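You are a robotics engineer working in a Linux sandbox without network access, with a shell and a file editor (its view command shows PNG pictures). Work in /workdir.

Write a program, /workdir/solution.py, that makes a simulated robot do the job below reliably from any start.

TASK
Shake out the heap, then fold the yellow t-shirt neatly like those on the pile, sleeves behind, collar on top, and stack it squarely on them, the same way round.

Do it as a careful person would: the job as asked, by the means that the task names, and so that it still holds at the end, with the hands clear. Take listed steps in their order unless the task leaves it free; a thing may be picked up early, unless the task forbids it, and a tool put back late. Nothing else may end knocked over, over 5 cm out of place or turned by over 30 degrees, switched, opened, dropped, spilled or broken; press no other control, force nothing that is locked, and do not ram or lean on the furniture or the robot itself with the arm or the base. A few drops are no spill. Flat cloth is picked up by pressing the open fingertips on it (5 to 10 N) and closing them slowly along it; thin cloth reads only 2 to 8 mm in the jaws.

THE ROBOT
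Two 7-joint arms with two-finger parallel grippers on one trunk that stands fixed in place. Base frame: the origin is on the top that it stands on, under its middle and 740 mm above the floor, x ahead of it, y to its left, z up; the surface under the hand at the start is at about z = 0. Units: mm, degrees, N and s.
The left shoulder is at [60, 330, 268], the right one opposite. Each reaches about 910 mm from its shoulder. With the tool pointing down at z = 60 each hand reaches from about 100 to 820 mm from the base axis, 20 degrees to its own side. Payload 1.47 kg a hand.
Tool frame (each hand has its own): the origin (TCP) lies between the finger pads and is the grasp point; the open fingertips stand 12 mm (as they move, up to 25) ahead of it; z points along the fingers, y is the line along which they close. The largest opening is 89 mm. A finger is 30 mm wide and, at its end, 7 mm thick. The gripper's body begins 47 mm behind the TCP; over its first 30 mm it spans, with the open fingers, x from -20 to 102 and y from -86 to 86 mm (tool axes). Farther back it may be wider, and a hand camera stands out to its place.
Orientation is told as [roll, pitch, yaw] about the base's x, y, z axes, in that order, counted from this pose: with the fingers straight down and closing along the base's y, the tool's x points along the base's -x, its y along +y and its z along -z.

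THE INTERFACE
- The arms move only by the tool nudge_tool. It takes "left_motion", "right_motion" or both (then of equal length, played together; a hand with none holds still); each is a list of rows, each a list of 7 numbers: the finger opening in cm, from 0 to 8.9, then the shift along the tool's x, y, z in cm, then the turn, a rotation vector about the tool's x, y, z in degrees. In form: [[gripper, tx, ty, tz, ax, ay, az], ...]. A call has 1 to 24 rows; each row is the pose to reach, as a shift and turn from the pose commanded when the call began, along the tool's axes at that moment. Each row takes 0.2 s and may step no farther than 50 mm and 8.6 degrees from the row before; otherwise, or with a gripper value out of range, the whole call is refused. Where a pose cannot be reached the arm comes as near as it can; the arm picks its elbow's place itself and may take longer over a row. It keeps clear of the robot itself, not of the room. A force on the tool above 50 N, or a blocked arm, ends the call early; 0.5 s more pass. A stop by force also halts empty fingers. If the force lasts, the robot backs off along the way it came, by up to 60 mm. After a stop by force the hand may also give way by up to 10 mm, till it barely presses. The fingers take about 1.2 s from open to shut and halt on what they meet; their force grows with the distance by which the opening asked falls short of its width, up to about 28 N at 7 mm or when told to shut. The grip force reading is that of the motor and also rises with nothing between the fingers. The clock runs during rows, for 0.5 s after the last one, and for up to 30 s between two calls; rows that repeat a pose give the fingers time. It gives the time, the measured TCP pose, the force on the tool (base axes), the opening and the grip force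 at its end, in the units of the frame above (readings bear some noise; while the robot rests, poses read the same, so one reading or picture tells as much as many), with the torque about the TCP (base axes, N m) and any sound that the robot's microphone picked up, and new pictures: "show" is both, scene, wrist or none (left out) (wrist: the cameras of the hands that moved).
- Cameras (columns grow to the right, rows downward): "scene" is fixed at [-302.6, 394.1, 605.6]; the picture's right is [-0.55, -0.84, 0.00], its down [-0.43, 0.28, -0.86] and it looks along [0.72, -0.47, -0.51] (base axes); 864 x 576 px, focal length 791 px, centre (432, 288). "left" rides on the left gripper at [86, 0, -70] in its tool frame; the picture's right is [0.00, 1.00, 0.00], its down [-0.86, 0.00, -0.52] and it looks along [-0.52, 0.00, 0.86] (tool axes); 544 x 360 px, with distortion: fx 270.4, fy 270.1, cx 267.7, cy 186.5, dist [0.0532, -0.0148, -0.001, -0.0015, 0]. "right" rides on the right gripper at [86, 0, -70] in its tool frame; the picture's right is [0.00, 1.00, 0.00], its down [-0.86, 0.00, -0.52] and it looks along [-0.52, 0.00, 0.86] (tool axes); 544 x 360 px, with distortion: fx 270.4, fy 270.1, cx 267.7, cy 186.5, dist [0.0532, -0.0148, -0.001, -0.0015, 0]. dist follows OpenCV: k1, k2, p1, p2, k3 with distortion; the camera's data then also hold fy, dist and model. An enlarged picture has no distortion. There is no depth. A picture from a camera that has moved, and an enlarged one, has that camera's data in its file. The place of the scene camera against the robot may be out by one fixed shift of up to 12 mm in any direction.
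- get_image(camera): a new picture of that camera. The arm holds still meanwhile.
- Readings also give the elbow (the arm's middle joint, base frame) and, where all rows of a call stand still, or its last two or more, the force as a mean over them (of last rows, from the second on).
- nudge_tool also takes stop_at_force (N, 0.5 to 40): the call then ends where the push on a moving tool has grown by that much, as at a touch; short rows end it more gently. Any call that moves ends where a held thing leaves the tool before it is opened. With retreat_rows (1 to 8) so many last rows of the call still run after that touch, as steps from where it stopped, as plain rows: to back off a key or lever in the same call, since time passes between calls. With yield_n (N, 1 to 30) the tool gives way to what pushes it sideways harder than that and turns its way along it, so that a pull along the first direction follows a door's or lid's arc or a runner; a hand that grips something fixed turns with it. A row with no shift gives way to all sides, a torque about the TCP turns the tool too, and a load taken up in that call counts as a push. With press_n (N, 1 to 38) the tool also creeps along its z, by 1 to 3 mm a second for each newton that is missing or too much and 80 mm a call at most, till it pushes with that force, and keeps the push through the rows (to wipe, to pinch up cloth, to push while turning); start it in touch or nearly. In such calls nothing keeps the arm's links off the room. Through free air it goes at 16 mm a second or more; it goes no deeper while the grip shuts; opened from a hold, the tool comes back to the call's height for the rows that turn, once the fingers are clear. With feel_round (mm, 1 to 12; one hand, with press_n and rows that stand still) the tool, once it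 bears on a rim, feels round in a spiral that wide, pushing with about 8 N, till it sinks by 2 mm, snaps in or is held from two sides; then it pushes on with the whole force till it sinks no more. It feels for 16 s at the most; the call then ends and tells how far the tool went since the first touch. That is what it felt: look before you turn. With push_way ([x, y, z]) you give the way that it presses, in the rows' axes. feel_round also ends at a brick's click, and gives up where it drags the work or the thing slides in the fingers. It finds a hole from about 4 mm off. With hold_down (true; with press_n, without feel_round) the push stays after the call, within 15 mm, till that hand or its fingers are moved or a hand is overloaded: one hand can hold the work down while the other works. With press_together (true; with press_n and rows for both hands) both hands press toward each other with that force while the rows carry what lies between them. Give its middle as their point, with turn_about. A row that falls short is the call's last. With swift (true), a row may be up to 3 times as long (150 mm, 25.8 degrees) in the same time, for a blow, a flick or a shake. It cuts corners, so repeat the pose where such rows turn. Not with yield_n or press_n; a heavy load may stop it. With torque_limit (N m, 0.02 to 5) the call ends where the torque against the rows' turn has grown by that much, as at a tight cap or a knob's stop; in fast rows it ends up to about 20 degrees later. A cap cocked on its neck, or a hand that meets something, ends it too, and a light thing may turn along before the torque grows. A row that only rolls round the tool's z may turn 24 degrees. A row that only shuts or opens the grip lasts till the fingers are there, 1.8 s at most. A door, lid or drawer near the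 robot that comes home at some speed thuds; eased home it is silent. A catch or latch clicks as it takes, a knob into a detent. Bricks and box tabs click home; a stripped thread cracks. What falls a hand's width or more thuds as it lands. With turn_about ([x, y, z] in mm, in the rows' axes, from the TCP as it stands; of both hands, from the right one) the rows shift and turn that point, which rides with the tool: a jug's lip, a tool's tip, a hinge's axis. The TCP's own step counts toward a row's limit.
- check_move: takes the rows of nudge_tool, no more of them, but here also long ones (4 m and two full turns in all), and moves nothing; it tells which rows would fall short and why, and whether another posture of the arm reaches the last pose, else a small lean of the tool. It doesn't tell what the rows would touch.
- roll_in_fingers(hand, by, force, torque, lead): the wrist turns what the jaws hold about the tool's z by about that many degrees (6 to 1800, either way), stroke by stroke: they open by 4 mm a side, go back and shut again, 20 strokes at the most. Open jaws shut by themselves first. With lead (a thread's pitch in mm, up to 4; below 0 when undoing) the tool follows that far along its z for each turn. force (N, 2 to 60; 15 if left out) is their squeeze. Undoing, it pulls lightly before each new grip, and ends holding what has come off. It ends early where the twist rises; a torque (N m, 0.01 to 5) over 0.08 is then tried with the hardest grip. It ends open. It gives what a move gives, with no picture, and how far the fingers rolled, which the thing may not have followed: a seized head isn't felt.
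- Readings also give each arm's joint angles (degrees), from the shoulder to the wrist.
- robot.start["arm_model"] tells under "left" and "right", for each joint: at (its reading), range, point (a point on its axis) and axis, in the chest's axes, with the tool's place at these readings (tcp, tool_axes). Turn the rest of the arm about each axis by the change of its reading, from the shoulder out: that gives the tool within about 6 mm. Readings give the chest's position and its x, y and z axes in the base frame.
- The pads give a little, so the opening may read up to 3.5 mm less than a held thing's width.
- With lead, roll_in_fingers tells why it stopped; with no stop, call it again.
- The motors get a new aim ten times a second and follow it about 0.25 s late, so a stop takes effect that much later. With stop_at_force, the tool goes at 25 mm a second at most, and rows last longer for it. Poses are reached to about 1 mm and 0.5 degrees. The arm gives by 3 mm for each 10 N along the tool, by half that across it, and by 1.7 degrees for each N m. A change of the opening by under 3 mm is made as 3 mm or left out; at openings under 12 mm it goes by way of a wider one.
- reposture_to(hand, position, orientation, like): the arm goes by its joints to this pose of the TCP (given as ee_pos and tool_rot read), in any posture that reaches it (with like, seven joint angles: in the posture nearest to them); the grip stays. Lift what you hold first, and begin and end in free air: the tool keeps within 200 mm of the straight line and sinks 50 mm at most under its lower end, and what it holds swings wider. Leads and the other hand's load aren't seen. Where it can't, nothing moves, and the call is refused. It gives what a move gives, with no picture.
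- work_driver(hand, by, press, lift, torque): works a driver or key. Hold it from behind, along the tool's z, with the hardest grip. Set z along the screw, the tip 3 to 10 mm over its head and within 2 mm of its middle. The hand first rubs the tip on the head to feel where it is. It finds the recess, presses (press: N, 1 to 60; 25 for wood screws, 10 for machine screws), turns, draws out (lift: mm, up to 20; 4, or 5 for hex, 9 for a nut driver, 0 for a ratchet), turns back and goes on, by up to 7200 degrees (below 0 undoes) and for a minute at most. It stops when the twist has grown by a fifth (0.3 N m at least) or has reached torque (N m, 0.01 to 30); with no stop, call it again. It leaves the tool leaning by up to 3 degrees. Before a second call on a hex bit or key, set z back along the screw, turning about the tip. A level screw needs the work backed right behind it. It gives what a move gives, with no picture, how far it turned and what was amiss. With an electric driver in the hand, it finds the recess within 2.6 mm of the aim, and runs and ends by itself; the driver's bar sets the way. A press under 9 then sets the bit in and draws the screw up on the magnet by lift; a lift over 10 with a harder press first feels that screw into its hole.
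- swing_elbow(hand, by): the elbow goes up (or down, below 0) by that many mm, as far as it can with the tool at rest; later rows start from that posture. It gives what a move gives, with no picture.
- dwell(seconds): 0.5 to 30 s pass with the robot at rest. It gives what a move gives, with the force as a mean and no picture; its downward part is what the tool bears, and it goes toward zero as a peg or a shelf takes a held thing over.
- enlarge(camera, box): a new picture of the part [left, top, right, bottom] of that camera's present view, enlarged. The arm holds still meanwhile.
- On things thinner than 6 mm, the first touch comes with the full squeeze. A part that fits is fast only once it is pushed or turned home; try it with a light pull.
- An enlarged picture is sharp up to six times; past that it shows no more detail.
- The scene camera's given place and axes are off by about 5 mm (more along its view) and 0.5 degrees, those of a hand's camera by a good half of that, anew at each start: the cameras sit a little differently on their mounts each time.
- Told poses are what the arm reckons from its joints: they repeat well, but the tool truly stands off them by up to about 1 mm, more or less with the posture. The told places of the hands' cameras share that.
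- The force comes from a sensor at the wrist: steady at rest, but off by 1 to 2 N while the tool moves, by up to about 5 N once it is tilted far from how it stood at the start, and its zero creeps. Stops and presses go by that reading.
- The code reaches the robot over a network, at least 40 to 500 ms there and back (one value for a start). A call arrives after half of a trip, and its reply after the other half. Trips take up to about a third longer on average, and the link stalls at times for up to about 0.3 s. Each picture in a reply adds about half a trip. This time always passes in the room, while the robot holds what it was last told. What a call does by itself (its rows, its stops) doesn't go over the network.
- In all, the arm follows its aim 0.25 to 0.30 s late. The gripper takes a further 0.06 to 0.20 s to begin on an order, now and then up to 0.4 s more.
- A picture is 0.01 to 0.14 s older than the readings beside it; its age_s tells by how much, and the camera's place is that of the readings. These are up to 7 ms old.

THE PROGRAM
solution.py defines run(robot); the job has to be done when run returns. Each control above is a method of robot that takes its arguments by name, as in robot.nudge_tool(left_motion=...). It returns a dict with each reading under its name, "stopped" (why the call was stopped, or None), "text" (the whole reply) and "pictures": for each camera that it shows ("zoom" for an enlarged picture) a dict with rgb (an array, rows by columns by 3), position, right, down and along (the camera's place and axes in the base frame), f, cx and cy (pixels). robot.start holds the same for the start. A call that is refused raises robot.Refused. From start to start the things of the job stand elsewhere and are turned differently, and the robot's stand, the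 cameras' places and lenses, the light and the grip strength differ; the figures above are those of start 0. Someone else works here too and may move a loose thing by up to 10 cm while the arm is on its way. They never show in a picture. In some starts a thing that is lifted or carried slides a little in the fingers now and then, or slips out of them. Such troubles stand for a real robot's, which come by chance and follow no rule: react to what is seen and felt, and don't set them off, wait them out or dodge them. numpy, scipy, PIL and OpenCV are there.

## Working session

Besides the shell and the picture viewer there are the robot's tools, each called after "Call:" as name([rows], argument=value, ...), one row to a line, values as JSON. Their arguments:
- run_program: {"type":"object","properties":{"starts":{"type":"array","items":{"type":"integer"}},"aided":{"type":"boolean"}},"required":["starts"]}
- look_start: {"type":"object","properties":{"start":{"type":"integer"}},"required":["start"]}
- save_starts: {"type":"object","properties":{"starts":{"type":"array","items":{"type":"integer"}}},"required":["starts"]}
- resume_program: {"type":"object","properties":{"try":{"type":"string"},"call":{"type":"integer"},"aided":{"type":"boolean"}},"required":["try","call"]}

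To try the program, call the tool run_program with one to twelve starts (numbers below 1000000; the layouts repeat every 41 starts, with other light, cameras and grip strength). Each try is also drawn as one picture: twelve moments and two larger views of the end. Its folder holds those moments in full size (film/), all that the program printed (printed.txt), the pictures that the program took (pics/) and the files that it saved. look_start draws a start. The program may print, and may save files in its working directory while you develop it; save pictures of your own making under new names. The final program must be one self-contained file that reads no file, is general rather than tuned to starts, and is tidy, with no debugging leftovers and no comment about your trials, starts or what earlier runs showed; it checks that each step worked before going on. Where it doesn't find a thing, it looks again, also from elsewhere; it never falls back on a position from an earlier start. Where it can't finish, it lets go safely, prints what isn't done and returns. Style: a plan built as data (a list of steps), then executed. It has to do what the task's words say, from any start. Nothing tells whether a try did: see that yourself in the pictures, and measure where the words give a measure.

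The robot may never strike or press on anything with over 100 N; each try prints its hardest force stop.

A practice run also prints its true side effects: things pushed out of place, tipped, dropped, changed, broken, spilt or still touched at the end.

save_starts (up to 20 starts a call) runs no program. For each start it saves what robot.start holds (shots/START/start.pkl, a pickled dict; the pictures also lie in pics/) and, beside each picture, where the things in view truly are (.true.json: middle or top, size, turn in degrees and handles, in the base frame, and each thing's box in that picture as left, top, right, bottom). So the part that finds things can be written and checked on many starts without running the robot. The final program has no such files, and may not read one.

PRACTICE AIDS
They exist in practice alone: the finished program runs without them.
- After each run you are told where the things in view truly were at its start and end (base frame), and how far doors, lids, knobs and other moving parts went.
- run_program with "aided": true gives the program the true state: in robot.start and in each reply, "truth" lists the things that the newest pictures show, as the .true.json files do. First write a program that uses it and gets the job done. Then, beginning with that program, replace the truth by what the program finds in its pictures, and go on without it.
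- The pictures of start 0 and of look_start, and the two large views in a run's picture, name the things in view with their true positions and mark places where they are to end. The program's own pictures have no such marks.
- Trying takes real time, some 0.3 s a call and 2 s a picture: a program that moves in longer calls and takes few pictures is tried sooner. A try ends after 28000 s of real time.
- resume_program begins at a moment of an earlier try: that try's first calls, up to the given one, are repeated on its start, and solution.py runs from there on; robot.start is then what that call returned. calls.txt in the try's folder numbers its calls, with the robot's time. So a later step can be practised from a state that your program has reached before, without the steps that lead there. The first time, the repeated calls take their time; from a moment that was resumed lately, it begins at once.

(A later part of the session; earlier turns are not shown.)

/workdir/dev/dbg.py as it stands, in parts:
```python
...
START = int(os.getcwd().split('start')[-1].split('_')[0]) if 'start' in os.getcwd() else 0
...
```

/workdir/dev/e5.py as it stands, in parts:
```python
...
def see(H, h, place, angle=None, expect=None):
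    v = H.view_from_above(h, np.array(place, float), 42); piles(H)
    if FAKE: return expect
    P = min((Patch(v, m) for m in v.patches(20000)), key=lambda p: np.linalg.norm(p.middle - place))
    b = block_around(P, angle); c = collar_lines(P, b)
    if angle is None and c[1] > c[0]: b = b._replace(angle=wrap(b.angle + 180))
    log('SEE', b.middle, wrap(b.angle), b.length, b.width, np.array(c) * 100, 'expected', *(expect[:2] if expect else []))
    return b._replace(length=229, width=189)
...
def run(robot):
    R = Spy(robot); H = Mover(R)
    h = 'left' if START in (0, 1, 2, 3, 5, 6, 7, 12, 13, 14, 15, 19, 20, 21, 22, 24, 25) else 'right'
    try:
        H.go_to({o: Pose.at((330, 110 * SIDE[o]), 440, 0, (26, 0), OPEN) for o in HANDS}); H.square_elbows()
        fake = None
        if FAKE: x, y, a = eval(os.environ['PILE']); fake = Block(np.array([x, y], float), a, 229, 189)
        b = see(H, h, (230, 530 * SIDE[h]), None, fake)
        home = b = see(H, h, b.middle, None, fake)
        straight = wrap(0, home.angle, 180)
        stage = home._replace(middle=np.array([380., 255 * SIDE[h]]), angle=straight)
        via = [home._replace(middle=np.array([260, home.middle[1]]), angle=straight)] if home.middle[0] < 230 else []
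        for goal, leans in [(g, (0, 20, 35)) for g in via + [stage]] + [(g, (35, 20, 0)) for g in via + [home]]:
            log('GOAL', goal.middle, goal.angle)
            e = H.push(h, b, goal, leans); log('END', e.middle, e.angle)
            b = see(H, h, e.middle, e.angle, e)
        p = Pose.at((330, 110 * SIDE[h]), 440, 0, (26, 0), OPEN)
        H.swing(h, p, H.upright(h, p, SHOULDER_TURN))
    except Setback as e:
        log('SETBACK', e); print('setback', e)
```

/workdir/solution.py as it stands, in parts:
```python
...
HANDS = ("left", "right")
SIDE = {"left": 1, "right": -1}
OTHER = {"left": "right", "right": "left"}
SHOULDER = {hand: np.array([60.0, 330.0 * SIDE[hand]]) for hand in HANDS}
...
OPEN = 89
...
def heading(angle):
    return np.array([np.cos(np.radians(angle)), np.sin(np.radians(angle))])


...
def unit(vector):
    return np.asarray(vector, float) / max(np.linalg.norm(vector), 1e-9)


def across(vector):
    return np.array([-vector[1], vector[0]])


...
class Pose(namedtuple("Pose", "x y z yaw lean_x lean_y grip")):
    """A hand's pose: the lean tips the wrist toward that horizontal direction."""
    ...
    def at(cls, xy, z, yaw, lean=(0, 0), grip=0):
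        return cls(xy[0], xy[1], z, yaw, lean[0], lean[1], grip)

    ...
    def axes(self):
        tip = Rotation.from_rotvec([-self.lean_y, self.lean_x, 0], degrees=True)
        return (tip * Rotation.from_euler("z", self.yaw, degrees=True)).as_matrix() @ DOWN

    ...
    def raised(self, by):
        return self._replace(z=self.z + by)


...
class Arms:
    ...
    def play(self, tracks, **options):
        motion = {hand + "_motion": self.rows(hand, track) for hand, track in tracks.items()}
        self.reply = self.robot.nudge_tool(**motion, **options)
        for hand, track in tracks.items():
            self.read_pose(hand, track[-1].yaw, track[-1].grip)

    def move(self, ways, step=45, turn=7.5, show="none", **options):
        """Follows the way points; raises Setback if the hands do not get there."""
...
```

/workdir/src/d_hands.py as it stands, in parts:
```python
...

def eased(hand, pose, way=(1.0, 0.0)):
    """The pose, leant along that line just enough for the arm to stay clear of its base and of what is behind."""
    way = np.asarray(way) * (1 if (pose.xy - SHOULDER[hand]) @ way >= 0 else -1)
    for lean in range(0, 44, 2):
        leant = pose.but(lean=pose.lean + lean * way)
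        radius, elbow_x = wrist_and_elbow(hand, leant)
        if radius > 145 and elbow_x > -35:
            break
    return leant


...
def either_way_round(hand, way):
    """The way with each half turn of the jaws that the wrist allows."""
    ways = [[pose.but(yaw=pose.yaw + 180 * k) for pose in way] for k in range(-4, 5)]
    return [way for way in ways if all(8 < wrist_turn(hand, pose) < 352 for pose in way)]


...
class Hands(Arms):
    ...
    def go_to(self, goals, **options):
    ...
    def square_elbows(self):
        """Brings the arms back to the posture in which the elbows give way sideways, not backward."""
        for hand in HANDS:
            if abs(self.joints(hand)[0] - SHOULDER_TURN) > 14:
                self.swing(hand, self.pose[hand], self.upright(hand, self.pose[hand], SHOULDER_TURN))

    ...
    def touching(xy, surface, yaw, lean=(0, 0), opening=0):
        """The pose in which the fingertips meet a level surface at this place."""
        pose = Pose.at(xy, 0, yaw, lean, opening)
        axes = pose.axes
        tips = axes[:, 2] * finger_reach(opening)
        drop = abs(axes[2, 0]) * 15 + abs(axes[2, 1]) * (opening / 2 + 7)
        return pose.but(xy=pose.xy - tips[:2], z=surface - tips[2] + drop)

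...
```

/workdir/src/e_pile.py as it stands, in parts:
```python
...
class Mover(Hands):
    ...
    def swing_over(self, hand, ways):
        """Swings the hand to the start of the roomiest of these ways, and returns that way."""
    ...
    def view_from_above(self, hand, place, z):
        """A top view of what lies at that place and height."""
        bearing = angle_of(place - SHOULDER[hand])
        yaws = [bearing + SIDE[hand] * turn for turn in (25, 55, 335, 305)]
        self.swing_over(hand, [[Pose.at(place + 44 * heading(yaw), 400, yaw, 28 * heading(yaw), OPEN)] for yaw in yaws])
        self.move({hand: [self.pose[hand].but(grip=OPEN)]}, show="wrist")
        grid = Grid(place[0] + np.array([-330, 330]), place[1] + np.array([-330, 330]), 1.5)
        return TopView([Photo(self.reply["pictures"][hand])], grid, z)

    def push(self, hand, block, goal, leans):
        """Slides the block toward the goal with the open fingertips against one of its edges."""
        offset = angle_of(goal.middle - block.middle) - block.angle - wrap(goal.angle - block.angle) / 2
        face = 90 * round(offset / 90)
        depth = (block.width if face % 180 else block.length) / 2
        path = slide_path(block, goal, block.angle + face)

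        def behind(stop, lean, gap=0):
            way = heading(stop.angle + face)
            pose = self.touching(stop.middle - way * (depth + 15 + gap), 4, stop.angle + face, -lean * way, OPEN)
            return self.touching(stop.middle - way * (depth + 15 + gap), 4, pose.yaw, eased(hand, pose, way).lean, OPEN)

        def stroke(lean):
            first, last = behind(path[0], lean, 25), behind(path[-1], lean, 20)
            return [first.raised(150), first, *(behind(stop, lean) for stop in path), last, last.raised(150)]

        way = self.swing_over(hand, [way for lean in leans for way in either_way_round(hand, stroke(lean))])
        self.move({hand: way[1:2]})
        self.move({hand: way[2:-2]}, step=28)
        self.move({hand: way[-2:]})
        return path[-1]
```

```bash
cd /workdir; python - <<'E'
s=open('src/e_pile.py').read()
a=s.index('        def behind(stop'); b=s.index('        way = self.swing_over(hand, [way for lean')
s=s[:a]+'''        def behind(stop, lean, gap=0, opening=OPEN):
            way = heading(stop.angle + face)
            place = stop.middle - way * (depth + 15 + gap)
            pose = self.touching(place, 3, stop.angle + face, -lean * way, opening)
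            lean = eased(hand, pose, unit(place - SHOULDER[hand]), 150).lean
            return self.touching(place, 3, pose.yaw, lean, opening)

        def stroke(lean):
            tilt = max(abs(behind(stop, lean).axes[2, 1]) for stop in path)
            opening = min(OPEN, 15 / max(tilt, 0.01) - 7)
            first, last = behind(path[0], lean, 25, opening), behind(path[-1], lean, 20, opening)
            return [eased(hand, first.raised(130), unit(first.xy - SHOULDER[hand])), first,
                    *(behind(stop, lean, 0, opening) for stop in path), last, eased(hand, last.raised(130))]

'''+s[b:]
open('src/e_pile.py','w').write(s)
s=open('src/d_hands.py').read()
s=s.replace("def eased(hand, pose, way=(1.0, 0.0)):","def eased(hand, pose, way=(1.0, 0.0), least_radius=145):").replace("radius > 145","radius > least_radius")
open('src/d_hands.py','w').write(s)
s=open('dev/e5.py').read()
s=s.replace("H.go_to({o: Pose.at((330, 110 * SIDE[o]), 440, 0, (26, 0), OPEN) for o in HANDS}); H.square_elbows()","o = OTHER[h]; H.go_to({o: Pose.at((400, 300 * SIDE[o]), 400, 25 * SIDE[o], (10, 0), OPEN)})")
s=s.replace('''        for goal, leans in [(g, (0, 20, 35)) for g in via + [stage]] + [(g, (35, 20, 0)) for g in via + [home]]:''','''        outward = [(g, (0, 20, 35)) for g in via + [stage]]
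        if START in PRESS:
            def on(b, z=42):
                r = unit(b.middle - SHOULDER[h]); p = H.touching(b.middle, z, b.angle + 90, opening=OPEN)
                return H.touching(b.middle, z, p.yaw, eased(h, p, b.along if h == 'left' else across(b.along)).lean * 0 + (across(b.along) * np.sign(across(b.along) @ r) * (14 if np.linalg.norm(b.middle - SHOULDER[h]) < 240 else 0)), OPEN)
            w = H.swing_over(h, either_way_round(h, [eased(h, on(b).raised(130), unit(b.middle - SHOULDER[h])), on(b)] + [on(g) for g, _ in outward] + [eased(h, on(stage).raised(130))]))
            H.move({h: [w[1].raised(5)]})
            H.play({h: [H.pose[h]] * 6}, press_n=PRESS[START]); dz = H.pose[h].z - w[1].z
            H.move({h: [p.raised(dz) for p in w[2:-1]]}, step=20); H.move({h: w[-1:]})
            b = see(H, h, stage.middle, stage.angle, stage); outward = []
        for goal, leans in outward + [(g, (35, 20, 0)) for g in via + [home]]:''')
s=s.replace("FAKE = ","PRESS = {0: 10, 1: 22, 4: 15}\nFAKE = ")
open('dev/e5.py','w').write(s)
E
cat src/[a-e]_*.py dev/dbg.py dev/e5.py > solution.py
for p in "4 151,-535,11" "8 66,-511,4" "8 128,-535,-24" "8 176,-593,30" "0 305,506,182" "2 351,521,147" "2 279,479,162" "2 395,573,214"; do set -- $p; echo "== $p"; PILE=$2 python dev/fake.py $1 011_start4:6 ; grep -v piles /tmp/f_start$1/log.txt | grep -v '^#' | cut -c1-250; done
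```

```text
== 4 151,-535,11
GOAL [260.0, -535.0] 0.0
END [260.1, -535.1] -0.0
GOAL [151.0, -535.0] 11
    swing room 3 [-55.0, -5.0, 0.0, 93.0, 8.0, 119.0, -162.0] [-21.0, 21.0, -1.0, 104.0, -12.0, 89.0, 161.0]
    room 3 [(0, 'right', 'front', 3, [0, 6], [421, -535, 151, -360, 35, 0, 89], [-21, 21, -1, 104, -12, 89, 161])]
    swing room 3 [-55.0, -5.0, 0.0, 93.0, 8.0, 119.0, -162.0] [-21.0, 21.0, -1.0, 104.0, -12.0, 89.0, -19.0]
    room 2 [(0, 'right', 'front', 3, [0, 6], [421, -535, 151, -180, 35, 0, 89], [-21, 21, -1, 104, -12, 89, -19]), (0, 'right', 'table', 2, [3, 0], [421, -535, 21, -180, 35, 0, 89], [-22, 33, -1, 108, -13, 72, -15])]
END [151.0, -535.0] 11.0
== 8 66,-511,4
GOAL [260.0, -511.0] 0.0
    swing room -21 [-101.0, -24.0, 0.0, 111.0, 7.0, 120.0, -165.0] [-128.0, -43.0, -0.0, 166.0, -0.0, 57.0, 48.0]
    room -21 [(0, 'right', 'rear', -21, [1, 0], [-88, -522, 105, -356, 0, 0, 79], [-128, -37, 0, 171, 0, 46, 48])]
END [260.0, -511.0] 0.0
GOAL [380.0, -255.0] 0.0
END [379.9, -254.9] -0.0
GOAL [260.0, -511.0] 0.0
END [260.1, -511.1] -0.0
GOAL [66.0, -511.0] 4
    swing room 3 [-52.0, -8.0, 0.0, 96.0, 8.0, 118.0, -163.0] [-19.0, 19.0, -1.0, 106.0, -11.0, 88.0, 164.0]
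    room 3 [(0, 'right', 'front', 3, [0, 6], [421, -511, 151, -360, 35, 0, 89], [-19, 19, -1, 106, -11, 88, 164])]
    swing room 3 [-52.0, -8.0, 0.0, 96.0, 8.0, 118.0, -163.0] [-19.0, 19.0, -1.0, 106.0, -11.0, 88.0, -16.0]
    room 2 [(0, 'right', 'front', 3, [0, 6], [421, -511, 151, -180, 35, 0, 89], [-19, 19, -1, 106, -11, 88, -16]), (0, 'right', 'table', 2, [3, 0], [421, -511, 21, -180, 35, 0, 89], [-19, 32, -1, 110, -11, 72, -14])]
END [66.0, -511.0] 4.0
== 8 128,-535,-24
GOAL [260.0, -535.0] 0.0
END [260.4, -535.8] -0.0
GOAL [380.0, -255.0] 0.0
END [379.9, -254.9] -0.0
GOAL [260.0, -535.0] 0.0
END [260.1, -535.1] -0.0
GOAL [128.0, -535.0] -24
    swing room 3 [-55.0, -5.0, 0.0, 93.0, 8.0, 119.0, -162.0] [-21.0, 21.0, -1.0, 104.0, -12.0, 89.0, 161.0]
    room 3 [(0, 'right', 'front', 3, [0, 6], [421, -535, 151, -360, 35, 0, 89], [-21, 21, -1, 104, -12, 89, 161])]
    swing room 3 [-55.0, -5.0, 0.0, 93.0, 8.0, 119.0, -162.0] [-21.0, 21.0, -1.0, 104.0, -12.0, 89.0, -19.0]
    room 2 [(0, 'right', 'front', 3, [0, 6], [421, -535, 151, -180, 35, 0, 89], [-21, 21, -1, 104, -12, 89, -19]), (0, 'right', 'table', 2, [3, 0], [421, -535, 21, -180, 35, 0, 89], [-22, 33, -1, 108, -13, 72, -15])]
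END [127.9, -541.2] -22.8
== 8 176,-593,30
GOAL [260.0, -593.0] 0.0
END [266.9, -567.5] 3.3
GOAL [380.0, -255.0] 0.0
END [379.9, -255.0] -0.0
GOAL [260.0, -593.0] 0.0
END [260.0, -593.0] -0.0
GOAL [176.0, -593.0] 30
    swing room 3 [-62.0, 4.0, 0.0, 83.0, 9.0, 120.0, -161.0] [-26.0, 25.0, -1.0, 97.0, -15.0, 89.0, 157.0]
    room 3 [(0, 'right', 'front', 3, [0, 6], [421, -593, 151, -360, 35, 0, 89], [-26, 25, -1, 97, -15, 89, 157])]
    swing room 3 [-62.0, 4.0, 0.0, 83.0, 9.0, 120.0, -161.0] [-26.0, 25.0, -1.0, 97.0, -15.0, 89.0, -23.0]
    room 2 [(0, 'right', 'front', 3, [0, 6], [421, -593, 151, -180, 35, 0, 89], [-26, 25, -1, 97, -15, 89, -23]), (0, 'right', 'table', 2, [3, 0], [421, -593, 21, -180, 35, 0, 89], [-27, 37, -2, 101, -16, 74, -20])]
END [175.6, -592.9] 29.8
== 0 305,506,182
GOAL [305.0, 506.0] 182
    room 2 [(0, 'left', 'table', 2, [3, 0], [380, 114, 21, 90, 0, -35, 89], [49, 25, -3, 123, -25, 61, -26])]
END [305.1, 506.0] 182.0
== 2 351,521,147
GOAL [380.0, 255.0] 180.0
END [379.9, 254.9] 180.0
GOAL [351.0, 521.0] 147
    room 9 [(0, 'left', 'table', 9, [3, 0], [380, 109, 28, 90, 0, -35, 65], [50, 24, -3, 123, -25, 62, -26])]
END [351.1, 521.0] 147.0
== 2 279,479,162
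GOAL [380.0, 255.0] 180.0
END [370.7, 245.6] 183.0
GOAL [279.0, 479.0] 162
    room 10 [(0, 'left', 'table', 10, [3, 0], [378, 99, 29, 93, 2, -35, 59], [50, 26, -3, 120, -23, 64, -24])]
END [279.1, 479.1] 162.0
== 2 395,573,214
GOAL [380.0, 255.0] 180.0
END [380.1, 255.0] 180.0
GOAL [395.0, 573.0] 214
    room 2 [(0, 'left', 'table', 2, [3, 0], [380, 114, 21, 90, 0, -35, 89], [49, 25, -3, 123, -25, 61, -26])]
END [395.0, 573.0] 214.0
    swing room -21 [22.0, 12.0, -26.0, 119.0, -26.0, 70.0, 133.0] [-44.0, 25.0, 1.0, 54.0, 10.0, 127.0, -158.0]
    swing room 5 [22.0, 12.0, -26.0, 119.0, -26.0, 70.0, 133.0] [-53.0, 13.0, 1.0, 74.0, 19.0, 115.0, -136.0]
    swing room -38 [22.0, 12.0, -26.0, 119.0, -26.0, 70.0, 133.0] [-28.0, 25.0, -1.0, 54.0, -10.0, 127.0, 158.0]
    room 16 []
    swing room -15 [22.0, 12.0, -26.0, 119.0, -26.0, 70.0, 133.0] [-19.0, 13.0, -1.0, 74.0, -19.0, 115.0, 136.0]
```

```bash
cd /workdir; sed -i 's/for turn in (25, 55, 335, 305)\]/for turn in (25, 55, 85, 335, 305)]/' src/e_pile.py; cat src/[a-e]_*.py dev/dbg.py dev/e5.py > solution.py
```

```text
(no output)
```

Call:
run_program(starts=[0,1,2,5,7,12,4,8,9,11,16,26], aided=true)

```text
start 0: the program ran to its end; ended at 40 s after 16 calls; force stops 0; side effects: tee pile was pushed out of place; tee pile is still touched; tee pile is still touched; picture: runs/028_start0/film.png
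truly, at the start (base frame, mm): yellow t-shirt middle [227.0, 42.0, 32.0], its own corners (two of the hem, then the upper outer ends) [[223.0, 121.0, 1.0], [232.0, 49.0, 1.0], [129.0, -7.0, 1.0], [304.0, 97.0, 1.0]], the middle of its top edge [205.0, -42.0, 5.0], 20% lying open; folded yellow t-shirt middle [305.0, 506.0, 31.0], turned -88.0 degrees; folded yellow t-shirt middle [315.0, 511.0, 10.0], turned -91.0 degrees
truly, at the end (base frame, mm): yellow t-shirt middle [227.0, 42.0, 32.0], its own corners (two of the hem, then the upper outer ends) [[223.0, 121.0, 1.0], [232.0, 49.0, 1.0], [129.0, -7.0, 1.0], [304.0, 97.0, 1.0]], the middle of its top edge [205.0, -42.0, 5.0], 20% lying open; folded yellow t-shirt middle [348.0, 449.0, 10.0], turned -102.0 degrees; folded yellow t-shirt middle [344.0, 495.0, 31.0], turned -101.0 degrees
setback the left hand did not reach its place

start 1: the program ran to its end; ended at 21 s after 11 calls; force stops 0; side effects: tee pile was pushed out of place; picture: runs/028_start1/film.png
truly, at the start (base frame, mm): yellow t-shirt middle [209.0, 48.0, 32.0], its own corners (two of the hem, then the upper outer ends) [[213.0, -31.0, 1.0], [204.0, 41.0, 1.0], [307.0, 97.0, 1.0], [132.0, -7.0, 1.0]], the middle of its top edge [231.0, 132.0, 5.0], 21% lying open; folded yellow t-shirt middle [318.0, 484.0, 31.0], turned -64.0 degrees; folded yellow t-shirt middle [325.0, 489.0, 10.0], turned -66.0 degrees
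truly, at the end (base frame, mm): yellow t-shirt middle [209.0, 48.0, 32.0], its own corners (two of the hem, then the upper outer ends) [[213.0, -31.0, 1.0], [204.0, 41.0, 1.0], [307.0, 97.0, 1.0], [132.0, -7.0, 1.0]], the middle of its top edge [231.0, 132.0, 5.0], 21% lying open; folded yellow t-shirt middle [377.0, 257.0, 31.0], turned -91.0 degrees; folded yellow t-shirt middle [387.0, 259.0, 10.0], turned -93.0 degrees
setback stopped in row 3 (left hand): the held thing left the tool; the commanded pose is now the measured one

start 2: the program ran to its end; ended at 47 s after 19 calls; force stops 0; side effects: tee pile was pushed out of place; tee pile was pushed out of place; picture: runs/028_start2/film.png
truly, at the start (base frame, mm): yellow t-shirt middle [209.0, 48.0, 32.0], its own corners (two of the hem, then the upper outer ends) [[213.0, -31.0, 1.0], [204.0, 41.0, 1.0], [307.0, 98.0, 1.0], [132.0, -7.0, 1.0]], the middle of its top edge [231.0, 132.0, 5.0], 21% lying open; folded yellow t-shirt middle [351.0, 521.0, 31.0], turned -123.0 degrees; folded yellow t-shirt middle [359.0, 523.0, 10.0], turned -126.0 degrees
truly, at the end (base frame, mm): yellow t-shirt middle [209.0, 48.0, 32.0], its own corners (two of the hem, then the upper outer ends) [[213.0, -31.0, 1.0], [204.0, 41.0, 1.0], [307.0, 98.0, 1.0], [132.0, -7.0, 1.0]], the middle of its top edge [231.0, 132.0, 5.0], 21% lying open

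start 5: the program ran to its end; ended at 34 s after 15 calls; force stops 1, the hardest at 50 N; side effects: tee pile was pushed out of place; tee pile is still touched; picture: runs/028_start5/film.png
truly, at the start (base frame, mm): yellow t-shirt middle [209.0, 48.0, 32.0], its own corners (two of the hem, then the upper outer ends) [[213.0, -31.0, 1.0], [204.0, 41.0, 1.0], [307.0, 97.0, 1.0], [132.0, -7.0, 1.0]], the middle of its top edge [231.0, 132.0, 5.0], 21% lying open
truly, at the end (base frame, mm): yellow t-shirt middle [209.0, 48.0, 32.0], its own corners (two of the hem, then the upper outer ends) [[213.0, -31.0, 1.0], [204.0, 41.0, 1.0], [307.0, 97.0, 1.0], [132.0, -7.0, 1.0]], the middle of its top edge [231.0, 132.0, 5.0], 21% lying open; folded yellow t-shirt middle [392.0, 471.0, 10.0], turned -65.0 degrees; folded yellow t-shirt middle [381.0, 495.0, 31.0], turned -61.0 degrees
setback stopped in row 18 (left hand): the force on the tool passed its limit at 50 N (the readings are from after the stop); the commanded pose is now the measured one

start 7: the program ran to its end; ended at 44 s after 19 calls; force stops 0; side effects: tee pile was pushed out of place; picture: runs/028_start7/film.png
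truly, at the start (base frame, mm): yellow t-shirt middle [209.0, 48.0, 32.0], its own corners (two of the hem, then the upper outer ends) [[213.0, -31.0, 1.0], [204.0, 41.0, 1.0], [307.0, 98.0, 1.0], [132.0, -7.0, 1.0]], the middle of its top edge [231.0, 132.0, 5.0], 21% lying open; folded yellow t-shirt middle [279.0, 479.0, 31.0], turned -108.0 degrees
truly, at the end (base frame, mm): yellow t-shirt middle [182.0, 62.0, 31.0], its own corners (two of the hem, then the upper outer ends) [[214.0, -24.0, 1.0], [205.0, 42.0, 2.0], [237.0, 164.0, 1.0], [131.0, -12.0, 1.0]], the middle of its top edge [182.0, 153.0, 9.0], 19% lying open

start 12: the program ran to its end; ended at 44 s after 19 calls; force stops 0; side effects: none; picture: runs/028_start12/film.png
truly, at the start (base frame, mm): yellow t-shirt middle [227.0, 42.0, 32.0], its own corners (two of the hem, then the upper outer ends) [[223.0, 121.0, 1.0], [232.0, 49.0, 1.0], [129.0, -7.0, 1.0], [304.0, 97.0, 1.0]], the middle of its top edge [205.0, -42.0, 5.0], 20% lying open; folded yellow t-shirt middle [386.0, 494.0, 31.0], turned -123.0 degrees; folded yellow t-shirt middle [394.0, 496.0, 10.0], turned -125.0 degrees
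truly, at the end (base frame, mm): yellow t-shirt middle [227.0, 42.0, 32.0], its own corners (two of the hem, then the upper outer ends) [[223.0, 121.0, 1.0], [232.0, 49.0, 1.0], [129.0, -7.0, 1.0], [304.0, 98.0, 1.0]], the middle of its top edge [205.0, -42.0, 5.0], 20% lying open

start 4: the program ran to its end; ended at 44 s after 16 calls; force stops 1, the hardest at 50 N; side effects: tee pile was pushed out of place; tee pile is still touched; picture: runs/028_start4/film.png
truly, at the start (base frame, mm): yellow t-shirt middle [223.0, 8.0, 32.0], its own corners (two of the hem, then the upper outer ends) [[227.0, -71.0, 1.0], [218.0, 1.0, 1.0], [321.0, 57.0, 1.0], [146.0, -47.0, 1.0]], the middle of its top edge [245.0, 92.0, 5.0], 20% lying open
truly, at the end (base frame, mm): yellow t-shirt middle [223.0, 8.0, 32.0], its own corners (two of the hem, then the upper outer ends) [[227.0, -71.0, 1.0], [218.0, 1.0, 1.0], [321.0, 57.0, 1.0], [146.0, -47.0, 1.0]], the middle of its top edge [245.0, 92.0, 5.0], 20% lying open; folded yellow t-shirt middle [321.0, -401.0, -5.0], turned 78.0 degrees; folded yellow t-shirt middle [328.0, -434.0, 31.0], turned 78.0 degrees
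setback stopped in row 11 (right hand): the force on the tool passed its limit at 50 N (the readings are from after the stop); the commanded pose is now the measured one

start 8: the program ran to its end; ended at 48 s after 21 calls; force stops 1, the hardest at 50 N; side effects: tee pile was pushed out of place; tee pile is still touched; picture: runs/028_start8/film.png
truly, at the start (base frame, mm): yellow t-shirt middle [241.0, 2.0, 32.0], its own corners (two of the hem, then the upper outer ends) [[237.0, 81.0, 1.0], [246.0, 9.0, 1.0], [143.0, -47.0, 1.0], [318.0, 57.0, 1.0]], the middle of its top edge [219.0, -82.0, 5.0], 21% lying open
truly, at the end (base frame, mm): yellow t-shirt middle [241.0, 2.0, 32.0], its own corners (two of the hem, then the upper outer ends) [[237.0, 81.0, 1.0], [246.0, 9.0, 1.0], [143.0, -47.0, 1.0], [318.0, 57.0, 1.0]], the middle of its top edge [219.0, -82.0, 5.0], 21% lying open; folded yellow t-shirt middle [317.0, -374.0, 10.0], turned 71.0 degrees; folded yellow t-shirt middle [322.0, -396.0, 31.0], turned 74.0 degrees
setback stopped in row 10 (right hand): the force on the tool passed its limit at 50 N (the readings are from after the stop); the commanded pose is now the measured one

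start 9: the program ran to its end; ended at 60 s after 21 calls; force stops 1, the hardest at 50 N; side effects: tee pile was pushed out of place; tee pile is still touched; picture: runs/028_start9/film.png
truly, at the start (base frame, mm): yellow t-shirt middle [241.0, 2.0, 32.0], its own corners (two of the hem, then the upper outer ends) [[237.0, 81.0, 1.0], [246.0, 9.0, 1.0], [143.0, -47.0, 1.0], [318.0, 57.0, 1.0]], the middle of its top edge [219.0, -82.0, 5.0], 21% lying open
truly, at the end (base frame, mm): yellow t-shirt middle [241.0, 2.0, 32.0], its own corners (two of the hem, then the upper outer ends) [[237.0, 81.0, 1.0], [246.0, 9.0, 1.0], [143.0, -47.0, 1.0], [318.0, 57.0, 1.0]], the middle of its top edge [219.0, -82.0, 5.0], 21% lying open; folded yellow t-shirt middle [334.0, -373.0, -16.0], turned 75.0 degrees; folded yellow t-shirt middle [337.0, -401.0, 31.0], turned 77.0 degrees
setback stopped in row 12 (right hand): the force on the tool passed its limit at 50 N (the readings are from after the stop); the commanded pose is now the measured one

start 11: the program ran to its end; ended at 50 s after 21 calls; force stops 1, the hardest at 50 N; side effects: tee pile was pushed out of place; tee pile is still touched; picture: runs/028_start11/film.png
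truly, at the start (base frame, mm): yellow t-shirt middle [241.0, -48.0, 32.0], its own corners (two of the hem, then the upper outer ends) [[237.0, 31.0, 1.0], [246.0, -41.0, 1.0], [143.0, -97.0, 1.0], [318.0, 7.0, 1.0]], the middle of its top edge [219.0, -132.0, 5.0], 21% lying open
truly, at the end (base frame, mm): yellow t-shirt middle [242.0, -48.0, 31.0], its own corners (two of the hem, then the upper outer ends) [[237.0, 31.0, 1.0], [246.0, -41.0, 1.0], [143.0, -97.0, 1.0], [318.0, 7.0, 1.0]], the middle of its top edge [219.0, -132.0, 5.0], 21% lying open; folded yellow t-shirt middle [327.0, -371.0, 10.0], turned 72.0 degrees; folded yellow t-shirt middle [329.0, -394.0, 31.0], turned 74.0 degrees
setback stopped in row 9 (right hand): the force on the tool passed its limit at 50 N (the readings are from after the stop); the commanded pose is now the measured one

start 16: the program ran to its end; ended at 56 s after 21 calls; force stops 1, the hardest at 50 N; side effects: tee pile was pushed out of place; tee pile is still touched; picture: runs/028_start16/film.png
truly, at the start (base frame, mm): yellow t-shirt middle [241.0, 2.0, 32.0], its own corners (two of the hem, then the upper outer ends) [[237.0, 81.0, 1.0], [246.0, 9.0, 1.0], [143.0, -47.0, 1.0], [318.0, 57.0, 1.0]], the middle of its top edge [219.0, -82.0, 5.0], 21% lying open
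truly, at the end (base frame, mm): yellow t-shirt middle [241.0, 2.0, 32.0], its own corners (two of the hem, then the upper outer ends) [[237.0, 81.0, 1.0], [246.0, 9.0, 1.0], [143.0, -47.0, 1.0], [318.0, 57.0, 1.0]], the middle of its top edge [219.0, -82.0, 5.0], 21% lying open; folded yellow t-shirt middle [326.0, -379.0, -17.0], turned 78.0 degrees; folded yellow t-shirt middle [333.0, -413.0, 31.0], turned 80.0 degrees
setback stopped in row 10 (right hand): the force on the tool passed its limit at 50 N (the readings are from after the stop); the commanded pose is now the measured one

start 26: the program ran to its end; ended at 65 s after 22 calls; force stops 1, the hardest at 50 N; side effects: tee pile was pushed out of place; tee pile is still touched; picture: runs/028_start26/film.png
truly, at the start (base frame, mm): yellow t-shirt middle [223.0, 8.0, 32.0], its own corners (two of the hem, then the upper outer ends) [[227.0, -71.0, 1.0], [218.0, 1.0, 1.0], [321.0, 57.0, 1.0], [146.0, -47.0, 1.0]], the middle of its top edge [245.0, 92.0, 5.0], 20% lying open
truly, at the end (base frame, mm): yellow t-shirt middle [223.0, 8.0, 32.0], its own corners (two of the hem, then the upper outer ends) [[227.0, -71.0, 1.0], [218.0, 1.0, 1.0], [321.0, 57.0, 1.0], [146.0, -47.0, 1.0]], the middle of its top edge [245.0, 92.0, 5.0], 20% lying open; folded yellow t-shirt middle [350.0, -371.0, -17.0], turned 78.0 degrees; folded yellow t-shirt middle [353.0, -402.0, 31.0], turned 78.0 degrees
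setback stopped in row 13 (right hand): the force on the tool passed its limit at 50 N (the readings are from after the stop); the commanded pose is now the measured one
```

```bash
cd /workdir; for s in 1 8 12; do echo "== $s"; cut -c1-260 runs/028_start$s/log.txt | sed 's/, \[189.0, 229.0, 21.0\]//g'; done
```

```text
== 1
#2 [2s t=2.4] nudge {'swift': True}  | r [399, -300, 400] [-4, 9, -25] F[0.2, -0.1, -0.2] w88.8 e32 j24,-17,-16,104,-3,102,-146
#3 [4s t=6.1] repos {'like': [-60, -9, 0, 98, 8, 118, -163]}  | l [242, 573, 400] [0, 28, 75] F[-0.2, -0.1, 0.0] w88.8 e60 j-57,-9,-3,98,8,118,-163
#4 [7s t=7.2] nudge {'show': 'wrist'}  | l [242, 572, 400] [0, 28, 75] F[-0.2, -0.2, 0.0] w88.8 e60 j-56,-9,-3,98,8,118,-162
    piles [([318.0, 484.0, 31.0], -154.0), ([325.0, 489.0, 10.0], -156.0)]
SEE [316.1, 486.1] -153.6 214.0 176.6 [1.399999976158142, 3.799999952316284] expected
#5 [9s t=9.1] repos {'like': [-41, -2, 0, 90, 8, 119, -162]}  | l [341, 523, 400] [0, 28, 56] F[-0.1, -0.1, 0.3] w88.8 e93 j-46,-2,6,90,8,119,-162
#6 [11s t=10.2] nudge {'show': 'wrist'}  | l [341, 523, 400] [0, 28, 56] F[-0.2, -0.2, 0.2] w88.8 e93 j-47,-2,6,90,8,119,-162
    piles [([318.0, 484.0, 31.0], -154.0), ([325.0, 489.0, 10.0], -156.0)]
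SEE [319.3, 484.0] -153.4 215.8 173.3 [1.2999999523162842, 3.700000047683716] expected
#7 [13s t=12.9] repos {'like': [-31, -29, 0, 151, 0, 60, -94]}  | l [319, 484, 184] [2, 0, 116] F[0.1, 0.2, 0.0] w88.8 e-23 j-31,-29,0,151,0,60,-94
#8 [14s t=14.5] nudge   | l [320, 484, 59] [0, 0, 117] F[0.2, 0.2, 0.2] w88.8 e51 j-30,-12,-1,162,0,30,-94
#9 [18s t=16.6] nudge {'press_n': 22}  | l [322, 485, 46] [0, 0, 117] F[-2.6, -2.1, 20.4] w89.2 e66 j-30,-9,-1,162,0,27,-94
#10 [23s t=19.9] nudge   | l [380, 256, 46] [-1, 0, 90] F[-0.9, 11.3, 19.7] w89.9 e86 j-6,-5,20,158,3,25,-78
#11 [25s t=21.2] nudge  STOP stopped in row 3 (left hand): the held thing left the tool; the commanded pose is now the measured one | l [376, 254, 120] [0, 0, 90] F[-0.1, 0.2, 0.1] w88.8 e13 j-3,-19,17,155,8,44,-83
SETBACK stopped in row 3 (left hand): the held thing left the tool; the commanded pose is now the measured one
== 8
#2 [1s t=1.3] nudge {'swift': True}  | l [400, 300, 400] [4, 9, 26] F[0.0, -0.2, -0.4] w88.7 e34 j30,-18,-20,104,-4,102,-144
#3 [3s t=4.3] repos {'like': [-60, -9, 0, 98, 8, 118, -163]}  | r [242, -572, 400] [0, 28, -75] F[0.3, 0.2, 0.0] w88.7 e60 j-56,-9,-3,98,8,118,-162
#4 [5s t=5.1] nudge {'show': 'wrist'}  | r [242, -572, 400] [0, 28, -75] F[0.2, 0.2, 0.0] w88.7 e61 j-56,-9,-3,98,8,118,-162
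    piles [([66.0, -511.0, 31.0], 8.0), ([55.0, -521.0, 10.0], 6.0)]
SEE [71.5, -513.4] 7.8 218.9 181.0 [4.300000190734863, 1.600000023841858] expected
#5 [6s t=6.9] repos {'like': [-99, -24, 0, 111, 7, 120, -165]}  | r [55, -554, 400] [0, 28, -111] F[0.3, -0.1, -0.1] w88.7 e60 j-93,-24,-4,111,6,120,-163
#6 [7s t=7.7] nudge {'show': 'wrist'}  | r [56, -554, 400] [0, 28, -111] F[0.3, 0.0, 0.0] w88.7 e60 j-93,-24,-4,111,6,120,-163
    piles [([66.0, -511.0, 31.0], 8.0), ([55.0, -521.0, 10.0], 6.0)]
SEE [66.9, -515.0] 7.9 219.2 176.2 [4.199999809265137, 1.600000023841858] expected
GOAL [260.0, -515.0] 0.0
    swing room -18 [-93.0, -24.0, -4.0, 111.0, 6.0, 120.0, -163.0] [-125.0, -40.0, -0.0, 165.0, 0.0, 56.0, 47.0]
    room -18 [(0, 'right', 'rear', -18, [1, 0], [-86, -536, 105, -352, 0, 0, 79], [-125, -34, 0, 169, 0, 45, 47])]
#7 [10s t=10.0] repos {'like': [-125, -40, 0, 165, 0, 56, -133]}  | r [-86, -536, 148] [0, 0, -172] F[0.3, 0.0, 0.3] w88.7 e141 j-124,-40,-2,165,-1,56,-132
#8 [12s t=11.7] nudge   | r [-86, -536, 19] [0, 0, -172] F[0.3, 0.0, 0.1] w80.0 e61 j-123,-11,-2,173,-1,18,-132
#9 [17s t=14.9] nudge   | r [130, -515, 25] [-6, -2, -180] F[-4.8, 2.4, 9.6] w80.0 e82 j-89,-23,27,177,20,32,-83
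#10 [19s t=16.9] nudge   | r [111, -516, 156] [-7, -2, 180] F[0.3, 0.1, -0.2] w80.4 e87 j-93,-53,18,167,14,72,-87
END [260.0, -514.9] 0.0
#11 [21s t=19.1] repos {'like': [-53, -7, 0, 96, 8, 118, -163]}  | r [277, -556, 400] [0, 28, -68] F[0.0, 0.2, 0.0] w80.4 e70 j-54,-7,2,96,8,118,-163
#12 [22s t=20.1] nudge {'show': 'wrist'}  | r [277, -556, 400] [0, 28, -68] F[0.2, 0.1, -0.2] w88.3 e70 j-54,-7,2,96,8,118,-163
    piles [([267.0, -509.0, 31.0], 6.0), ([253.0, -515.0, 10.0], 3.0)]
SEE [269.5, -512.0] 6.1 225.0 174.3 [3.9000000953674316, 1.600000023841858] expected [260.0, -514.9] 0.0
GOAL [380.0, -255.0] 0.0
#13 [26s t=24.8] repos {'like': [-55, -9, 0, 141, 0, 48, 29]}  | r [284, -646, 145] [0, 0, 96] F[0.3, 0.1, 0.1] w88.3 e65 j-57,-9,2,142,1,47,29
#14 [27s t=26.0] nudge   | r [283, -645, 15] [0, 0, 96] F[0.0, 0.3, -0.3] w88.3 e119 j-56,10,1,146,0,23,29
#15 [31s t=29.8] nudge   | r [380, -364, 14] [0, 0, 90] F[0.0, -0.2, -0.1] w88.3 e120 j-31,2,25,159,-3,20,87
#16 [33s t=31.2] nudge   | r [379, -385, 145] [0, 0, 90] F[0.1, 0.0, 0.0] w88.3 e6 j-30,-24,20,153,11,49,72
END [379.9, -254.9] -0.0
#17 [37s t=36.5] repos {'like': [4, 4, 0, 83, 9, 120, -161]}  | r [422, -264, 400] [0, 28, -12] F[0.0, 0.1, -0.1] w88.3 e131 j-4,4,9,84,8,119,-161
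#18 [39s t=37.3] nudge {'show': 'wrist'}  | r [422, -264, 400] [0, 28, -12] F[0.0, 0.2, -0.2] w88.3 e131 j-4,4,9,84,8,119,-161
    piles [([359.0, -258.0, 31.0], -1.0), ([347.0, -256.0, 10.0], -3.0)]
SEE [360.7, -258.1] -0.7 218.6 171.9 [4.0, 1.5] expected [379.9, -254.9] -0.0
GOAL [260.0, -515.0] 0.0
#19 [45s t=44.4] repos {'like': [51, 7, -2, 123, -22, 79, 149]}  | r [362, -116, 151] [0, 35, 90] F[0.1, 0.0, -0.1] w88.3 e120 j47,7,2,123,-23,79,150
#20 [46s t=45.6] nudge   | r [363, -117, 22] [0, 35, 89] F[0.0, 0.1, 0.2] w88.3 e167 j49,23,-2,126,-25,61,157
#21 [50s t=48.0] nudge  STOP stopped in row 10 (right hand): the force on the tool passed its limit at 50 N (the readings are from after the stop); the commanded pose is now the measured one | r [350, -286, 30] [0, 34, 76] F[0.8, -0.3, 2.1] w89.1 e140 j38,8,-1
SETBACK stopped in row 10 (right hand): the force on the tool passed its limit at 50 N (the readings are from after the stop); the commanded pose is now the measured one
== 12
#2 [2s t=2.0] nudge {'swift': True}  | r [400, -300, 400] [-4, 9, -25] F[0.1, 0.3, -0.6] w88.8 e31 j15,-16,-9,104,-1,102,-148
#3 [6s t=5.3] repos {'like': [-60, -9, 0, 98, 8, 118, -163]}  | l [242, 573, 400] [0, 28, 75] F[-0.1, -0.2, 0.0] w88.8 e61 j-56,-9,-3,98,8,118,-162
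#4 [8s t=6.2] nudge {'show': 'wrist'}  | l [242, 573, 400] [0, 28, 75] F[0.2, -0.1, 0.0] w88.8 e61 j-56,-9,-3,98,8,118,-162
    piles [([386.0, 494.0, 31.0], 147.0), ([394.0, 496.0, 10.0], 145.0)]
SEE [382.6, 493.5] 147.5 215.0 173.4 [3.799999952316284, 1.5] expected
#5 [10s t=7.8] repos {'like': [-36, 11, 0, 74, 9, 122, -160]}  | l [410, 527, 400] [0, 28, 52] F[0.4, 0.3, 0.2] w88.8 e149 j-36,11,1,74,9,122,-160
#6 [11s t=8.6] nudge {'show': 'wrist'}  | l [410, 528, 400] [0, 28, 52] F[0.2, 0.0, 0.2] w88.8 e148 j-36,11,1,74,9,121,-160
    piles [([386.0, 494.0, 31.0], 147.0), ([394.0, 496.0, 10.0], 145.0)]
SEE [386.8, 491.1] 147.4 216.0 173.8 [3.700000047683716, 1.399999976158142] expected
GOAL [380.0, 255.0] 180.0
#7 [14s t=11.0] repos {'like': [-34, 8, 0, 121, 0, 50, -157]}  | l [459, 604, 145] [0, 0, 57] F[0.0, -0.1, -0.1] w88.8 e139 j-34,8,0,121,0,50,-157
#8 [16s t=12.3] nudge   | l [459, 604, 14] [0, 0, 58] F[0.3, -0.3, -0.1] w88.8 e196 j-34,24,0,126,1,31,-157
#9 [20s t=15.6] nudge   | l [380, 364, 16] [0, 0, 90] F[-0.1, 0.3, -0.1] w88.8 e119 j-14,1,8,159,-1,20,-95
#10 [22s t=16.9] nudge   | l [380, 385, 144] [0, 0, 90] F[0.1, 0.1, -0.2] w88.8 e3 j-14,-22,4,153,2,48,-102
END [379.9, 255.0] 180.0
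#11 [23s t=19.1] repos {'like': [4, 4, 0, 83, 9, 120, -161]}  | l [423, 263, 400] [0, 28, 12] F[0.0, 0.7, 0.0] w88.8 e132 j0,4,5,83,8,120,-161
#12 [24s t=19.9] nudge {'show': 'wrist'}  | l [423, 263, 400] [0, 28, 12] F[0.1, 0.7, 0.1] w88.8 e132 j0,4,5,83,8,120,-161
    piles [([380.0, 256.0, 31.0], 179.0), ([389.0, 255.0, 10.0], 177.0)]
SEE [377.4, 253.7] 179.5 214.4 170.9 [3.700000047683716, 1.399999976158142] expected [379.9, 255.0] 180.0
GOAL [386.8, 491.1] 147.4
    room 2 [(0, 'left', 'table', 2, [3, 0], [376, 112, 21, 89, 0, -35, 89], [50, 24, -3, 124, -25, 61, -26])]
#13 [30s t=27.1] repos {'like': [51, 9, -3, 121, -23, 79, 148]}  | l [376, 112, 151] [0, 35, -90] F[0.0, 0.6, 0.3] w88.8 e126 j49,9,-1,120,-23,79,148
#14 [33s t=28.3] nudge   | l [377, 111, 22] [0, 35, -90] F[-0.1, 0.3, 0.8] w88.8 e174 j48,24,-1,124,-26,62,155
#15 [40s t=31.6] nudge   | l [330, 391, 30] [-5, 28, -124] F[0.1, -6.7, 17.9] w89.3 e58 j22,-11,-28,169,-79,30,125
#16 [45s t=33.7] nudge   | l [316, 376, 157] [-25, 18, -126] F[0.2, 1.0, 0.5] w88.8 e-1 j35,-27,-23,154,-35,75,90
END [386.8, 491.1] 147.5
#17 [50s t=40.2] repos {'like': [-35, 12, 0, 73, 9, 122, -160]}  | l [414, 525, 400] [0, 28, 51] F[0.1, 0.2, -0.3] w88.8 e152 j-35,12,0,73,9,122,-160
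#18 [51s t=41.0] nudge {'show': 'wrist'}  | l [415, 525, 400] [0, 28, 51] F[0.1, 0.2, -0.2] w88.8 e152 j-35,12,0,73,9,122,-160
    piles [([401.0, 479.0, 31.0], 144.0), ([400.0, 459.0, 10.0], 145.0)]
SEE [398.6, 470.5] 145.6 217.1 184.4 [3.799999952316284, 1.2999999523162842] expected [386.8, 491.1] 147.5
#19 [54s t=43.9] repos {'like': [71, -3, -40, 84, 13, 120, -144]}  | l [330, 110, 440] [0, 26, 0] F[0.2, 0.7, 0.2] w88.8 e99 j66,-3,-35,84,13,120,-144
```

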